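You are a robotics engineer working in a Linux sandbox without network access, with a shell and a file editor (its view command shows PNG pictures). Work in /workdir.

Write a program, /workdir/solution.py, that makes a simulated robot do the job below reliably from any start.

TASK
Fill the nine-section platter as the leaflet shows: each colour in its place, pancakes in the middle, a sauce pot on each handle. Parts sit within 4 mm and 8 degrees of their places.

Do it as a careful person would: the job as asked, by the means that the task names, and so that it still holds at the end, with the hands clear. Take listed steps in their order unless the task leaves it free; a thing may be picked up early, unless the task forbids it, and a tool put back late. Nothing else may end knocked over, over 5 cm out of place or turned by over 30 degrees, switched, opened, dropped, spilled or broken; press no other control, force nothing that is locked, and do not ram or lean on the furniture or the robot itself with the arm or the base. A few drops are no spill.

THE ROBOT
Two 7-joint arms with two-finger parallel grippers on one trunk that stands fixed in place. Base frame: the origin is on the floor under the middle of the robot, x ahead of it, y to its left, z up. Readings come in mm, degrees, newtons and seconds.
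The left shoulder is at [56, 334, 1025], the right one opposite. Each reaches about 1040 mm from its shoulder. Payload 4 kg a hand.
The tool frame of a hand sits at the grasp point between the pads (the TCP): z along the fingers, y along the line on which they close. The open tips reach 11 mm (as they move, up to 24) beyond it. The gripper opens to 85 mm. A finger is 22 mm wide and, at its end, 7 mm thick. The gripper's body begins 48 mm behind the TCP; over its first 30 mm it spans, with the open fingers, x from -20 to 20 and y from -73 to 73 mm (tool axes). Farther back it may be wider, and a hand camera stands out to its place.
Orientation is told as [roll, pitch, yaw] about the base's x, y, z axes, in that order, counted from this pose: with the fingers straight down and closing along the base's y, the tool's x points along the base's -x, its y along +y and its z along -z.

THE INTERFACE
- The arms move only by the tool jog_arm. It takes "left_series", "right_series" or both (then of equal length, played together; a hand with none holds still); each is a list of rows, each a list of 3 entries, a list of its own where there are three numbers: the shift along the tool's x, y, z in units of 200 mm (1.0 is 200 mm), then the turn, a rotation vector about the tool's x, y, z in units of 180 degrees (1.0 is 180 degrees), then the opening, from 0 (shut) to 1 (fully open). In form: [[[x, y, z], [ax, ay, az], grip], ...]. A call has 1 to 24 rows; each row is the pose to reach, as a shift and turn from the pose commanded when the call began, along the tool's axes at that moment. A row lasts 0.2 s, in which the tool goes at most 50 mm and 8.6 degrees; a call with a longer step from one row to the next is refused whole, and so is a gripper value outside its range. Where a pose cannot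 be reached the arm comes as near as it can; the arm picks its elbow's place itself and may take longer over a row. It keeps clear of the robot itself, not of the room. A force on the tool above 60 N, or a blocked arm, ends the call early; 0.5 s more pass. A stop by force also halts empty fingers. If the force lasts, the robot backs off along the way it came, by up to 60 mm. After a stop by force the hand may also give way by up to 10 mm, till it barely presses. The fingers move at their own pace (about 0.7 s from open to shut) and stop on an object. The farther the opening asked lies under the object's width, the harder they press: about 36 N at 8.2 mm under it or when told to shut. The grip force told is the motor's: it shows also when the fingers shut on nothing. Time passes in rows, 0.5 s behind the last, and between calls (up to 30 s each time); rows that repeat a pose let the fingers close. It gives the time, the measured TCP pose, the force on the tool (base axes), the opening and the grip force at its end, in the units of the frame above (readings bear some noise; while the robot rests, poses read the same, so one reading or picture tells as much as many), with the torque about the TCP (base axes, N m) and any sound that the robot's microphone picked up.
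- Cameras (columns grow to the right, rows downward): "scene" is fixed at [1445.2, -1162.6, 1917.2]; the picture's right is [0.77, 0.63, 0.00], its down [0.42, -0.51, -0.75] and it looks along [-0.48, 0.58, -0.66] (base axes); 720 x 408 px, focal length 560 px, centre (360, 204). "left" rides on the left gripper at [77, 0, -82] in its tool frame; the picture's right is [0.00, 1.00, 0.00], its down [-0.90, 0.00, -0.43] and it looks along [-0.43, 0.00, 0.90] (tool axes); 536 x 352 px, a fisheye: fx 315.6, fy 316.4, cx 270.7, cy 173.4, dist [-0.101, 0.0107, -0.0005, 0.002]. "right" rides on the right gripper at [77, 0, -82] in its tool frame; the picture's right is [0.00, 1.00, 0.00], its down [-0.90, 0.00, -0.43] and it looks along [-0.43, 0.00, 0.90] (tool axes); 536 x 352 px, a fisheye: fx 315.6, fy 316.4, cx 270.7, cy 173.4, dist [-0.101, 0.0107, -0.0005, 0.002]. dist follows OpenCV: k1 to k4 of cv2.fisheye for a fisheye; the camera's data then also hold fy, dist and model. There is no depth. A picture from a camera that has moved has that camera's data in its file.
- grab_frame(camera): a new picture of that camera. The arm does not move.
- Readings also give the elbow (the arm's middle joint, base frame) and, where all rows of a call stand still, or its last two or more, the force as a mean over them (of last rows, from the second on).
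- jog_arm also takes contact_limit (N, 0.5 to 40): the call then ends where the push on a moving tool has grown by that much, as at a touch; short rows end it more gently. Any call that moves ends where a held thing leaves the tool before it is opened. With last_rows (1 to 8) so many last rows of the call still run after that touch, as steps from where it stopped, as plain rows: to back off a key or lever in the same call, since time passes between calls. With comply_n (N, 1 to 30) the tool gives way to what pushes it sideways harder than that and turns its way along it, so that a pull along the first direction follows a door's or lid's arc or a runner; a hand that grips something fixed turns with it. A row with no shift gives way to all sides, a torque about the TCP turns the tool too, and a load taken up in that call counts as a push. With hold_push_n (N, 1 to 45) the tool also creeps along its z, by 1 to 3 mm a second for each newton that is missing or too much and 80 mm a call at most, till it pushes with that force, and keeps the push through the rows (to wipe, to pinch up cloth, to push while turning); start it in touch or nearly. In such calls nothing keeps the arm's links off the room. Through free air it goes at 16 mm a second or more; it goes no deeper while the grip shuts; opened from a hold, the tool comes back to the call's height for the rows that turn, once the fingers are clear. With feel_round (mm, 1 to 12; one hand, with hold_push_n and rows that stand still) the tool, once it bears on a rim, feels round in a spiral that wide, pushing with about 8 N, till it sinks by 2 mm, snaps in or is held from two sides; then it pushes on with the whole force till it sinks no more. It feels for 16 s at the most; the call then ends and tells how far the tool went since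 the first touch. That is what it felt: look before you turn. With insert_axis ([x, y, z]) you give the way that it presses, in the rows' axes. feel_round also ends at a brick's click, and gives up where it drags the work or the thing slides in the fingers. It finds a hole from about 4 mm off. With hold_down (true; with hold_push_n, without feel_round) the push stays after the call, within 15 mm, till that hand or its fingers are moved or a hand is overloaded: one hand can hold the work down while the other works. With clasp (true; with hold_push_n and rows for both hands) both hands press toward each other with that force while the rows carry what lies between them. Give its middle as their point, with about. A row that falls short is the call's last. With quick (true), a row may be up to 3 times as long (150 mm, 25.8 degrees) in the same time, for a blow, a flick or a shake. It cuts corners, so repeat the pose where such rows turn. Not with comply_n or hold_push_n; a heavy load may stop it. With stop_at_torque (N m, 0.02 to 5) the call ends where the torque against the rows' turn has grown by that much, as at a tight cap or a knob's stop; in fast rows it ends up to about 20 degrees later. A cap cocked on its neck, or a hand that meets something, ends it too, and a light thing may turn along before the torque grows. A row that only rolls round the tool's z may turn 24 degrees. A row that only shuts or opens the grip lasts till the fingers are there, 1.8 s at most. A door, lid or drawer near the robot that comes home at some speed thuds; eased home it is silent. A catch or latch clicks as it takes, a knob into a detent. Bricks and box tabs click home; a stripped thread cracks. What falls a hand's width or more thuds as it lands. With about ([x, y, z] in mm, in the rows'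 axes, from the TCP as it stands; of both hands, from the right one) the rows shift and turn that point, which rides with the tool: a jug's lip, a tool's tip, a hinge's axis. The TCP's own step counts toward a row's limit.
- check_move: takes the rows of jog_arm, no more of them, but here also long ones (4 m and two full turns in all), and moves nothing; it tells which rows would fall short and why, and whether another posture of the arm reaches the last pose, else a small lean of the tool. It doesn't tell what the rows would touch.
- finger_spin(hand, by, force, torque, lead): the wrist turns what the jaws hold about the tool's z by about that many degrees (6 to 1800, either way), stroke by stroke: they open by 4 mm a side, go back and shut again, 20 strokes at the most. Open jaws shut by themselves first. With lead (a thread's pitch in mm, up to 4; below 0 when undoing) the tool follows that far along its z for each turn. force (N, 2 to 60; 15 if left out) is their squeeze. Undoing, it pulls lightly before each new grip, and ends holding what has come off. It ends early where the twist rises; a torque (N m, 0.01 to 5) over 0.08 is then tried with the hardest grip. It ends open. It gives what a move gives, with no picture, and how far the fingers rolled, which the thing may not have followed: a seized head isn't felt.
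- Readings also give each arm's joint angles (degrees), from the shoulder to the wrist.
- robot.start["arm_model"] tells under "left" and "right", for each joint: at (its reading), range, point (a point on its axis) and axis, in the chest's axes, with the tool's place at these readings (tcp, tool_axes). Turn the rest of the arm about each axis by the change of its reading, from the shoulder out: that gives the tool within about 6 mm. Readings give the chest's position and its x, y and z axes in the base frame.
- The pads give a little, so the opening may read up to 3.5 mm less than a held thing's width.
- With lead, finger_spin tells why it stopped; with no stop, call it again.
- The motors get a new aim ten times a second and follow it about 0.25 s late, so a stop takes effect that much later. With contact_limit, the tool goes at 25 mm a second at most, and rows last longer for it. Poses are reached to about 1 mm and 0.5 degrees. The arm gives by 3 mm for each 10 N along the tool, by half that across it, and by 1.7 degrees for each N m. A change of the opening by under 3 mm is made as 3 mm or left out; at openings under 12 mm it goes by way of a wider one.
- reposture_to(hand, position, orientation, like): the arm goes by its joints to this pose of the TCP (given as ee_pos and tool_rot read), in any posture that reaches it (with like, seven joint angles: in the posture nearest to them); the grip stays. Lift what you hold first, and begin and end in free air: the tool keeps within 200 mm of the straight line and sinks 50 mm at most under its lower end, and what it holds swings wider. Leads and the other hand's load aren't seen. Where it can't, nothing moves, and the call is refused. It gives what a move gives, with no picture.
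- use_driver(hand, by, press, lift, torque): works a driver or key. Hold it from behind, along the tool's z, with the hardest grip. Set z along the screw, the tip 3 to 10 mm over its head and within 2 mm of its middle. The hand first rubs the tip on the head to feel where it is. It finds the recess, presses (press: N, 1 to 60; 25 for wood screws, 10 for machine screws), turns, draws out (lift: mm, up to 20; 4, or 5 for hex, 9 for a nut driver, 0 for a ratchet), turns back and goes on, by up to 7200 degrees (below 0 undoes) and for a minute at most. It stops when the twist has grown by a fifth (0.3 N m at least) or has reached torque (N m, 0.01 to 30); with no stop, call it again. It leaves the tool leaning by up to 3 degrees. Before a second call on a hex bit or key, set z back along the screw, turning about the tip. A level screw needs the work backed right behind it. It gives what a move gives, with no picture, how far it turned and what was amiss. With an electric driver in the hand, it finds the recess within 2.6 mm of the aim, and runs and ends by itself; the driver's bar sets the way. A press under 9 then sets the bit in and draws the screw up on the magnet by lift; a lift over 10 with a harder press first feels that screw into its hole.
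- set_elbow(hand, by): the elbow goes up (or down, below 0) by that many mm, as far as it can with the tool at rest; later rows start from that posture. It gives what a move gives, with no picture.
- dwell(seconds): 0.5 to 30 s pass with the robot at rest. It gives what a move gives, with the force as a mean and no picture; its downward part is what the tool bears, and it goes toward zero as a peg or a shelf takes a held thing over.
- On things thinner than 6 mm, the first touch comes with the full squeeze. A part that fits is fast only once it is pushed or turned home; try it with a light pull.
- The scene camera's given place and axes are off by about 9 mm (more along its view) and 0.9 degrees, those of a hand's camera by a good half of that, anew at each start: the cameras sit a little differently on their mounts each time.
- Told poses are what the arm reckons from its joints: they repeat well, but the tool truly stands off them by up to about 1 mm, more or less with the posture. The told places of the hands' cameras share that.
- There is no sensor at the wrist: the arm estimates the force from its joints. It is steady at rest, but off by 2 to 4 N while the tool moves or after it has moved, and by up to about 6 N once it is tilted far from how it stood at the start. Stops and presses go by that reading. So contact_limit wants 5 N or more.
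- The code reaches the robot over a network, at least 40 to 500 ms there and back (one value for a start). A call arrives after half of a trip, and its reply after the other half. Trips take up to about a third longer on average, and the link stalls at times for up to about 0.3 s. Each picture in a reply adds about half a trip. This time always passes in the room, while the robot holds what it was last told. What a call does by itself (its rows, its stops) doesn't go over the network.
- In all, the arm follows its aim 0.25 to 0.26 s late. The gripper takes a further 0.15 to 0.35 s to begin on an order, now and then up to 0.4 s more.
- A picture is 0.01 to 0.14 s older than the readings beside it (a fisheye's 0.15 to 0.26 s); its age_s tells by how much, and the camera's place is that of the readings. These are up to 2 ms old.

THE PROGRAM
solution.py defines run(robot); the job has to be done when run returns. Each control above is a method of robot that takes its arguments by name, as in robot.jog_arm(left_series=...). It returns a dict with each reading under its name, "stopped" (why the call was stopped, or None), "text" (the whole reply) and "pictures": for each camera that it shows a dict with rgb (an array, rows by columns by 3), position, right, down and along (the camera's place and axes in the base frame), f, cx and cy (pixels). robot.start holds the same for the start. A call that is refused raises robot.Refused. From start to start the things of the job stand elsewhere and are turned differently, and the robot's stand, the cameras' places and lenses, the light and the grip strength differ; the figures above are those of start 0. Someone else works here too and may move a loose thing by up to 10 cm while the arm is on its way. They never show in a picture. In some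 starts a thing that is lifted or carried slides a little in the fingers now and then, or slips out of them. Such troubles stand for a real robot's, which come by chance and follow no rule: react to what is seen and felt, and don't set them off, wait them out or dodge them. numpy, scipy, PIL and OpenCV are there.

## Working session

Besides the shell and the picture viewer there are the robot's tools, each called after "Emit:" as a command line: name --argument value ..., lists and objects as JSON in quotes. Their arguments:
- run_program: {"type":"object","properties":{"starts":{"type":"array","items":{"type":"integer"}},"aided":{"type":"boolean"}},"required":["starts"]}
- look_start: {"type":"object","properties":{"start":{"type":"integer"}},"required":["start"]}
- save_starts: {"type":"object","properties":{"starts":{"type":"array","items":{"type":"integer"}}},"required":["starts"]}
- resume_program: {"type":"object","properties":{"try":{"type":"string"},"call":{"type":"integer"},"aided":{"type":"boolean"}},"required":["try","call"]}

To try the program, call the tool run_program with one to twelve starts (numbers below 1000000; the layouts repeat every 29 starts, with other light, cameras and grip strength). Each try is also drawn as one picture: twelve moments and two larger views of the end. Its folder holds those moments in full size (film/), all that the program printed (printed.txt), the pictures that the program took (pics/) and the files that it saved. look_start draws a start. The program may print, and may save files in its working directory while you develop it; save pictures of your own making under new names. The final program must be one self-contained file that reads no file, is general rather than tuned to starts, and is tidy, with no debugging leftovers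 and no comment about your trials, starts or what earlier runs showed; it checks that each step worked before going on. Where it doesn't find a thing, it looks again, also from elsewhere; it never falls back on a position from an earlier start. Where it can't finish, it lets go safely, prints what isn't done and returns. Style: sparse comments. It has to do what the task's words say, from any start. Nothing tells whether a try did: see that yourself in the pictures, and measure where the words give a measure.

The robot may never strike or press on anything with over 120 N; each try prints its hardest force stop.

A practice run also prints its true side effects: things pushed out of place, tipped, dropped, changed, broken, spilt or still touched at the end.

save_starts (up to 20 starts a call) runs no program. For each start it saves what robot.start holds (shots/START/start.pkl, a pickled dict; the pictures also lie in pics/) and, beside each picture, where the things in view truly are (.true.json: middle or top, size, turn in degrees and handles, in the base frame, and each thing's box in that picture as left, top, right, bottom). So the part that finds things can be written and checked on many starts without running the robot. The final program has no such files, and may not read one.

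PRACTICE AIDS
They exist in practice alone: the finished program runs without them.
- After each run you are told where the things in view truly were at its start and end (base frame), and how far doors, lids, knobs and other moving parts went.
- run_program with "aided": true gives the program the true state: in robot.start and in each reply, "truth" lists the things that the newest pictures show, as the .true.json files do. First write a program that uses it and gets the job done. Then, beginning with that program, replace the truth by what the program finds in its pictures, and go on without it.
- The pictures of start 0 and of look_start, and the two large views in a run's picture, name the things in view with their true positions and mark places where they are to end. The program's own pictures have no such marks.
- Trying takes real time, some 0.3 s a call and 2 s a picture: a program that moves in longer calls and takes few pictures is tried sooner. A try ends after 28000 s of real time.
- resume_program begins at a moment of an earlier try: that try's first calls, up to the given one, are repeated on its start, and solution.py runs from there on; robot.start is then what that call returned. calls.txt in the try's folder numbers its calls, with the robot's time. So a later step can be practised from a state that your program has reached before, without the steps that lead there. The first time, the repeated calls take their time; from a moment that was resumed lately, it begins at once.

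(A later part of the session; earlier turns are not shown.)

```bash
cd /workdir && ls runs/008_start116 && wc -l runs/008_start116/trace.txt && head -150 runs/008_start116/trace.txt | cut -c1-190
```

```text
calls.txt
film
film.png
log.pkl
pics
printed.txt
solution.py
trace.txt
1284 runs/008_start116/trace.txt
  1    12     r rep  (399.6 -479.7 1140.0|90.1 t0.2) gap 85.1 0.1 F [1.3, -1.2, 0.0] j3 0.8 j7 -65.8 
  2    25     l rep  (399.9 479.8 1140.2|89.9 t0.2) gap 85.1 0.0 F [-0.7, -1.0, -0.9] j3 -4.2 j7 113.5 
  3    29     r jog  (425.6 -650.5 1134.8|0.0 t45.2) gap 85.1 0.0 F [1.0, -1.5, -2.2] j3 22.0 j7 -92.4 
  4    29     look r 4
  5    34     r jog  (557.7 -454.0 1085.6|93.3 t21.8) gap 85.1 0.1 F [0.1, -2.2, 0.0] j3 -4.1 j7 -67.2 
  6    38     r jog  (680.4 -270.1 1041.3|179.8 t0.4) gap 85.1 0.0 F [-0.1, -0.7, -3.2] j3 -17.7 j7 -10.5 
  7    38     look r 7
  8    41     r jog  (664.9 -80.1 1039.6|-179.9 t0.1) gap 85.1 0.1 F [1.9, -3.0, -1.0] j3 -14.5 j7 -24.0 
  9    41     look r 9
 10    43     r jog  (520.1 -90.2 1040.0|-179.9 t0.1) gap 85.1 0.1 F [2.5, -0.3, 0.8] j3 -20.8 j7 -35.2 
 11    43     look r 11
 12    47     r jog  (397.9 -478.7 1140.2|89.6 t0.2) gap 85.1 0.2 F [1.4, -0.8, -1.1] j3 8.0 j7 -65.4 
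 13    51     l jog  (520.4 210.8 1039.8|-180.0 t0.4) gap 85.1 0.0 F [0.2, -0.3, -0.2] j3 -3.6 j7 -15.4 
 14    51     look l 14
 15    54     l jog  (665.5 109.5 1039.2|180.0 t0.0) gap 85.1 0.0 F [-1.3, -0.1, 0.1] j3 -2.1 j7 -20.3 
 16    54     look l 16
 17    56     l jog  (689.3 320.4 1041.6|180.0 t0.1) gap 85.1 0.0 F [-0.5, -0.3, -0.3] j3 -2.2 j7 -1.3 
 18    56     look l 18
 19    59     l jog  (669.6 520.4 1040.3|180.0 t0.1) gap 85.1 0.2 F [-0.3, -1.3, -0.4] j3 -1.9 j7 17.0 
 20    59     look l 20
 20    59   find_platter True (607.1 67.3 840.7|9.0 t0.0)
 21    64     l jog  (607.4 66.4 978.9|-115.6 t0.4) gap 85.1 0.0 F [-0.6, -0.1, -0.7] j3 10.1 j7 -86.2 
 22    64     look l 22
 23    68     l jog  (607.3 67.7 979.7|154.2 t0.1) gap 85.1 0.1 F [-0.8, -1.1, -0.1] j3 -8.8 j7 -3.2 
 24    68     look l 24
 25    72     l jog  (606.5 67.4 979.9|64.6 t0.1) gap 85.1 0.0 F [0.6, 0.0, 0.3] j3 -27.2 j7 79.5 
 26    72     look l 26
 26    72   tuned left [ 5.3 -4.5 -4.7] [0.3 0.3 0.1] (607.1 65.4 850.1|8.7 t0.0)
 27    77     l jog  (400.7 480.0 1139.9|89.9 t0.1) gap 85.1 0.0 F [-0.4, -0.9, 0.4] j3 -19.4 j7 111.1 
 28    81     r jog  (503.5 -191.5 1054.9|-154.1 t0.3) gap 85.1 0.0 F [0.1, -1.7, -2.3] j3 -22.2 j7 1.3 
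 29    85     r jog  (595.1 55.5 978.9|-54.3 t0.4) gap 85.1 0.1 F [1.9, -0.9, -1.9] j3 -35.7 j7 81.0 
 30    85     look r 30
 31    87     r set  (595.5 55.3 979.1|-54.3 t0.4) gap 85.1 0.1 F [0.5, -2.1, -0.5] j3 -8.9 j7 87.6 
 32    91     r jog  (595.2 56.4 980.5|-144.2 t0.1) gap 85.1 0.0 F [1.6, 0.5, -1.1] j3 3.4 j7 0.9 
 33    91     look r 33
 34    95     r jog  (594.4 56.7 980.2|125.8 t0.4) gap 85.1 0.0 F [0.5, -2.0, -0.9] j3 18.7 j7 -84.8 
 35    95     look r 35
 35    95   tuned right [-2.2  1.5 -9.1] [-0.1  0.3  0.2] (607.0 65.0 849.9|8.8 t0.0)
 35    95   find [('beef', '(652.4 -220.0 852.3|0.4 t0.0)'), ('egg yolk', '(652.9 -315.2 853.7|0.8 t0.1)'), ('cucumber', '(739.3 -315.0 853.5|-178.0 t0.0)'), ('red cabbage', '(739.2 -220.5 8
 35    95 SLIDE (607.0 65.0 849.9|8.8 t0.0) ['(607.0 55.0 849.9|8.8 t0.0)', '(567.0 15.0 849.9|8.8 t0.0)']
 36   107     r jog  (478.5 44.5 965.0|-171.0 t0.5) gap 72.4 0.1 F [0.1, -1.0, -2.0] j3 5.5 j7 -30.1 
 37   107     look r 37
 37   107       fit platter  OK q0.83 n189 d [-0.2  0.5  0.1] [-0.  -0.   0.2] (606.8 65.4 850.0|9.0 t0.0)
 38   109     r jog  (478.3 45.6 894.8|-171.0 t0.3) gap 72.4 0.0 F [1.5, -2.3, -1.3] j3 5.3 j7 -30.3 
 39   111     r jog 7.0 (479.0 45.8 869.8|-171.1 t0.3) gap 72.4 0.0 F [0.2, -1.8, 0.2] j3 5.1 j7 -30.1 
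 40   112     r jog  (479.0 45.6 870.0|-171.0 t0.3) gap 61.9 39.7 F [-0.6, -1.4, 0.3] j3 5.1 j7 -30.2 
 41   115     r jog 18 (478.6 35.4 869.9|-171.4 t0.1) gap 61.9 40.0 F [1.3, -2.3, -1.6] j3 5.1 j7 -29.6 
 42   118     r jog 18 (439.9 -4.3 870.5|-171.4 t0.2) gap 61.9 39.8 F [0.9, -0.5, -4.1] j3 4.7 j7 -28.8 
 43   120     r jog  (439.6 -4.3 870.6|-171.4 t0.5) gap 72.4 0.0 F [0.3, -1.1, -0.9] j3 5.0 j7 -29.2 
 44   123     r jog  (440.5 -4.8 961.1|-171.4 t0.6) gap 72.4 0.0 F [0.6, -1.3, -2.7] j3 5.2 j7 -29.7 
 45   123     look r 45
 45   123       fit platter  OK q0.85 n191 d [0.3 0.8 0.3] [-0.  -0.   0.1] (567.8 15.5 850.2|8.7 t0.0)
 45   123 PLAN beef right exact (0.0 0.0 40.3|90.0 t0.0) from (652.4 -220.0 852.3|0.4 t0.0) spot None cpu 11
 46   127     r jog  (652.9 -219.2 955.8|90.9 t0.4) gap 68.4 0.1 F [2.4, -0.9, -0.2] j3 29.9 j7 -87.3 
 47   127     look r 47
 47   127       fit beef  OK q0.89 n176 d [ 0.3 -0.1  1.1] [-0.1  0.1 -0. ] (652.7 -220.1 853.4|0.4 t0.1)
 47   127       fit egg yolk  FAIL q0.46 n64 d [ 0.2 -0.7 -0.3] [-0.  -0.   0.4] (653.1 -315.8 853.4|1.2 t0.1)
 47   127       fit egg yolk  FAIL q0.47 n64 d [ 0.3 -0.7 -0.5] [-0.1 -0.2  0.4] (653.2 -315.9 853.2|1.2 t0.3)
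 47   127       fit red cabbage  OK q0.81 n184 d [-0.7  0.5  0.8] [-0.   0.1  0.2] (738.5 -220.0 854.0|0.5 t0.1)
 47   127   find [] MISSING ['egg yolk']
 48   130     r jog  (652.6 -219.4 921.5|90.4 t0.4) gap 68.4 0.0 F [1.0, -0.8, -0.7] j3 29.6 j7 -87.0 
 49   132     r jog 7.0 (653.1 -220.5 894.1|90.4 t0.4) gap 68.4 0.1 F [-0.5, -2.1, -1.4] j3 29.0 j7 -86.0 
 50   132     look r 50
 50   132       fit beef  OK q0.70 n176 d [-0.   0.3  1.1] [0.1 0.  0.1] (652.6 -219.8 854.5|0.5 t0.1)
 50   132       fit beef  OK q0.76 n172 d [-0.6 -0.7  1.9] [-0.7  0.7  0. ] (652.1 -220.8 855.3|0.4 t1.1)
 51   133     r jog 7.0 (652.8 -219.2 895.0|90.4 t0.3) gap 68.4 0.1 F [0.1, -2.9, -1.5] j3 28.9 j7 -86.3 
 52   134     r jog  (652.9 -219.3 895.1|90.5 t0.3) gap 56.4 19.9 F [0.0, -3.2, -1.2] j3 28.9 j7 -86.3 
 53   138     r jog 15 (652.7 -219.1 942.6|90.4 t0.3) gap 56.4 19.2 F [0.7, -1.8, -3.7] j3 29.4 j7 -87.5 
 54   141     r jog  (572.6 -97.3 942.9|-167.6 t0.1) gap 56.4 19.6 F [1.4, -3.3, -2.8] j3 6.6 j7 -8.7 
 55   144     r jog  (504.8 5.6 941.0|-81.4 t0.3) gap 56.4 19.1 F [2.3, -3.5, -1.4] j3 -15.1 j7 54.3 
 56   144     look r 56
 56   144       fit beef HELD OK q0.69 n125 d [ 0.2  0.  -0.2] [ 0.  -0.1  0.1] (504.8 6.0 900.2|-171.3 t0.1)
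 56   144       fit beef HELD OK q0.75 n126 d [-0.1 -1.1  0.6] [-1.  -0.  -0.1] (505.0 7.2 900.9|-171.4 t1.0)
 56   144       fit platter  OK q0.87 n269 d [-0.1 -0.2 -0.3] [-0.   0.  -0.1] (567.7 15.3 849.9|8.6 t0.0)
 57   146     r jog  (505.0 4.6 934.6|-81.5 t0.3) gap 56.4 19.5 F [-0.1, -2.1, -1.9] j3 -15.1 j7 54.2 
 58   147     r jog  (504.8 5.9 933.2|-81.5 t0.3) gap 56.4 19.3 F [-1.0, -0.1, 0.3] j3 -15.0 j7 54.1 
 59   148     r jog  (504.8 4.5 934.4|-81.5 t0.3) gap 56.4 18.9 F [0.9, 0.0, -1.0] j3 -15.1 j7 54.2 
 60   150     r jog 7.0 (505.1 6.1 915.3|-81.5 t0.3) gap 56.4 19.2 F [3.5, -2.8, -0.2] j3 -14.9 j7 53.8 
 61   152     r jog 7.0 (511.3 6.2 896.6|-81.5 t0.7) gap 56.4 19.0 F [1.1, -1.2, -2.2] j3 -15.0 j7 54.3 
 62   154     r jog 7.0 (508.7 6.0 896.2|-81.5 t0.3) gap 56.4 19.6 F [0.0, -0.9, -0.1] j3 -14.7 j7 53.8 
 63   155     r jog  (508.8 5.9 896.2|-81.5 t0.3) gap 64.0 0.0 F [0.4, -0.7, -0.7] j3 -14.7 j7 53.8 
 64   158     r jog  (508.7 5.9 960.1|-81.5 t0.3) gap 64.0 0.2 F [0.9, -1.5, -0.1] j3 -15.5 j7 54.7 
 65   158     look r 65
 65   158       fit platter  OK q0.92 n338 d [-0.1 -0.2  0.3] [-0.  0. -0.] (567.6 15.1 850.2|8.6 t0.0)
 65   158       fit beef  OK q0.60 n143 d [-0.  -0.5  0.2] [-0.   0.   0.1] (508.7 6.7 855.4|-171.3 t0.0)
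 65   158       fit beef  OK q0.60 n143 d [-0.2 -0.4  0.2] [0.1 0.3 0.1] (508.8 6.7 855.4|-171.3 t0.3)
 65   158 PLACED beef [ 1.1 -0.5  0.2] 0.1 True
 65   158 PLAN red cabbage right exact (0.0 0.0 40.3|90.0 t0.0) from (738.5 -220.0 854.0|0.5 t0.1) spot None cpu 12
 66   162     r jog  (632.9 -116.9 960.1|176.4 t0.3) gap 68.8 0.0 F [0.6, -0.5, -1.2] j3 8.3 j7 -20.7 
 67   165     r jog  (738.2 -219.3 959.2|90.7 t0.4) gap 68.8 0.0 F [0.4, -0.7, -0.4] j3 22.1 j7 -95.1 
 68   165     look r 68
 68   165       fit red cabbage  OK q0.93 n176 d [ 0.1 -0.3  0.2] [-0.   0.  -0.2] (738.6 -220.3 854.2|0.3 t0.1)
 68   165       fit cucumber  FAIL q0.46 n67 d [ 0.2 -0.2 -0.2] [ 0.  -0.  -0.4] (739.1 -314.8 853.3|-178.4 t0.0)
 68   165       fit cucumber  OK q0.52 n67 d [-0.4  0.5 -3. ] [ 1.  0. -1.] (739.7 -315.5 850.5|-179.0 t1.0)
 68   165   find [] MISSING ['cucumber']
 69   168     r jog  (739.1 -220.5 923.0|90.2 t0.1) gap 68.8 0.0 F [-0.1, -2.6, -1.3] j3 21.9 j7 -93.9 
 70   170     r jog 7.0 (738.6 -220.0 894.4|90.2 t0.1) gap 68.8 0.0 F [1.4, -1.2, -1.3] j3 21.7 j7 -93.0 
 71   170     look r 71
 71   170       fit red cabbage  OK q0.69 n176 d [-0.4 -0.4  1.1] [-0.   0.  -0.2] (738.2 -220.7 855.3|0.1 t0.1)
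 71   170       fit red cabbage  OK q0.74 n176 d [-0.7 -0.5  0.9] [-0.4  1.5  0.4] (737.9 -220.8 855.2|0.8 t1.7)
 72   171     r jog 7.0 (738.9 -219.9 895.8|90.2 t0.1) gap 68.8 0.1 F [-0.3, -2.0, -1.7] j3 21.7 j7 -93.0 
 73   173     r jog  (738.1 -220.5 896.0|90.2 t0.1) gap 56.4 19.7 F [0.7, -1.0, -1.6] j3 21.7 j7 -92.9 
 74   176     r jog 15 (738.4 -220.1 941.3|90.2 t0.1) gap 56.4 19.1 F [0.3, -0.6, -2.0] j3 21.6 j7 -94.8 
 75   179     r jog  (605.7 65.5 940.3|143.8 t0.3) gap 56.4 19.8 F [0.6, -0.7, -1.2] j3 15.8 j7 -67.7 
 76   179     look r 76
 76   179       fit red cabbage HELD OK q0.73 n130 d [-0.5  0.1  0. ] [-0.   0.1  0.2] (605.6 65.3 899.6|53.9 t0.1)
 76   179       fit red cabbage HELD OK q0.70 n130 d [-0.4 -0.2 -0.4] [-1.1  0.1 -0. ] (605.8 65.2 899.1|53.7 t1.1)
 76   179       fit platter  OK q0.86 n202 d [-0.2 -0.3  0.1] [-0.   0.   0.1] (567.5 14.8 850.3|8.7 t0.0)
 77   180     r jog  (604.3 66.3 934.5|143.8 t0.1) gap 56.4 19.5 F [0.5, -0.3, -0.9] j3 15.8 j7 -67.7 
 78   181     r jog  (605.8 66.5 933.0|143.3 t0.1) gap 56.4 19.4 F [0.8, -0.3, -0.5] j3 15.8 j7 -68.2 
 79   182     r jog  (604.7 66.4 934.6|143.8 t0.1) gap 56.4 19.4 F [1.5, 0.3, -3.0] j3 15.8 j7 -67.7 
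 80   184     r jog 7.0 (605.3 66.4 915.7|143.8 t0.5) gap 56.4 19.7 F [2.3, -2.7, -1.7] j3 15.6 j7 -67.2 
 81   187     r jog 7.0 (600.9 61.0 897.2|143.2 t0.2) gap 56.4 19.9 F [-0.2, -2.2, -1.4] j3 15.6 j7 -67.1 
 82   188     r jog 7.0 (602.6 62.7 897.0|143.7 t0.4) gap 56.4 19.8 F [-1.4, -1.4, 1.4] j3 15.5 j7 -66.6 
 83   189     r jog  (602.5 62.6 895.3|143.7 t0.4) gap 64.0 0.1 F [1.3, -2.0, -1.0] j3 15.5 j7 -66.6 
 84   192     r jog  (603.0 62.6 960.4|143.7 t0.4) gap 64.0 0.0 F [0.7, -2.4, -0.6] j3 15.5 j7 -67.9 
 85   192     look r 85
 85   192       fit platter  OK q0.88 n234 d [0.1 0.1 0.2] [-0.  0. -0.] (567.6 14.9 850.5|8.7 t0.0)
 85   192       fit red cabbage  OK q0.70 n145 d [0.4 0.2 0.5] [-0.   0.   0.1] (602.8 63.0 856.0|53.8 t0.0)
 85   192       fit red cabbage  OK q0.70 n145 d [0.2 0.  0.7] [-0.1  0.3  0.1] (602.9 62.8 856.2|53.8 t0.3)
 85   192 PLACED red cabba [1.2 0.1 0.5] 0.1 True
 85   192 PLAN egg yolk right exact (0.0 0.0 40.3|90.0 t0.0) from (652.9 -315.2 853.7|0.8 t0.1) spot None cpu 12
 86   196     r jog  (653.7 -315.7 957.6|91.2 t0.4) gap 68.8 0.1 F [0.5, 0.2, -1.2] j3 27.9 j7 -78.0 
 87   196     look r 87
 87   196       fit egg yolk  OK q0.68 n176 d [-0.3  0.3  0.4] [-0.   0.   0.3] (652.6 -314.8 854.1|1.1 t0.1)
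 87   196       fit egg yolk  OK q0.70 n176 d [-0.9 -0.3  1.1] [-0.5  1.   0.5] (652.0 -315.4 854.7|1.4 t1.1)
 87   196       fit cucumber  OK q0.88 n148 d [0.7 0.1 0.9] [-0.  -0.   0.3] (738.6 -315.1 854.4|-177.7 t0.0)
 87   196       fit mushroom  OK q0.72 n68 d [-0.4  0.9  0.2] [-0.   0.  -0.2] (652.8 -409.4 854.2|-3.9 t0.0)
 88   198     r jog  (652.4 -314.2 922.1|90.7 t0.1) gap 68.8 0.1 F [0.5, -2.2, -0.5] j3 27.7 j7 -77.9 
 89   200     r jog 7.0 (652.0 -315.2 894.6|91.0 t0.2) gap 68.8 0.0 F [0.4, -0.8, -1.0] j3 27.2 j7 -77.1 
 90   200     look r 90
 90   200       fit egg yolk  OK q0.54 n169 d [ 0.3 -0.5  1.3] [-0.   0.  -0.2] (652.8 -315.3 855.4|1.0 t0.1)
 90   200       fit egg yolk  OK q0.59 n169 d [-0.3 -1.   1.8] [0.7 1.1 0.2] (652.2 -315.8 855.9|1.3 t1.2)
 91   202     r jog 7.0 (653.7 -315.4 895.7|91.0 t0.2) gap 68.8 0.0 F [0.4, -0.3, -0.9] j3 27.2 j7 -77.1 
 92   203     r jog  (653.7 -315.3 895.8|91.5 t0.2) gap 56.4 20.1 F [0.7, -0.5, -0.9] j3 27.1 j7 -76.7 
 93   206     r jog 15 (653.2 -315.6 944.5|91.5 t0.2) gap 56.4 19.8 F [0.8, -0.6, -1.9] j3 27.6 j7 -77.9 
 94   211     r jog  (517.1 54.1 944.2|-125.9 t0.4) gap 56.4 19.7 F [0.8, -2.0, -1.1] j3 -7.5 j7 11.2 
 95   211     look r 95
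 95   211       fit egg yolk HELD FAIL q0.48 n129 d [-0.3 -1.2 -1.2] [-0.1  0.1 -0.2] (518.7 54.6 902.6|143.3 t0.4)
 95   211       fit egg yolk HELD OK q0.60 n131 d [ 0.2 -0.8 -5. ] [-1.5 -0.   0.4] (518.0 54.6 898.8|143.9 t1.8)
 95   211       fit platter  OK q0.92 n223 d [0.2 0.1 0.1] [-0.  -0.  -0.2] (567.8 15.1 850.5|8.5 t0.0)
 96   213     r jog  (516.2 52.8 938.8|-126.5 t1.3) gap 56.4 19.5 F [0.7, -0.4, -1.1] j3 -6.8 j7 10.2 
 97   214     r jog  (516.6 54.3 938.8|-126.0 t1.6) gap 56.4 20.1 F [0.6, -2.4, -0.5] j3 -7.1 j7 10.9 
 98   215     r jog  (516.9 53.6 939.1|-126.5 t1.3) gap 56.4 19.9 F [0.7, -1.8, -2.1] j3 -6.8 j7 10.2 
 99   217     r jog 7.0 (516.5 53.3 921.1|-126.5 t1.3) gap 56.4 19.8 F [1.1, -0.2, -0.1] j3 -7.0 j7 10.4 
100   219     r jog 7.0 (521.7 49.6 902.9|-126.5 t1.1) gap 56.4 20.0 F [-0.7, -0.1, 1.5] j3 -7.0 j7 10.8 
101   221     r jog 7.0 (521.5 49.9 902.9|-126.1 t1.3) gap 56.4 20.2 F [0.1, -3.2, 5.0] j3 -6.9 j7 10.8 
102   224     r jog 15 (519.8 51.2 945.9|-126.0 t1.7) gap 56.4 20.0 F [2.3, -1.7, -1.3] j3 -7.0 j7 11.0 
102   224 TROUBLE egg yolk: it did not come up
102   224 RECOVER
```

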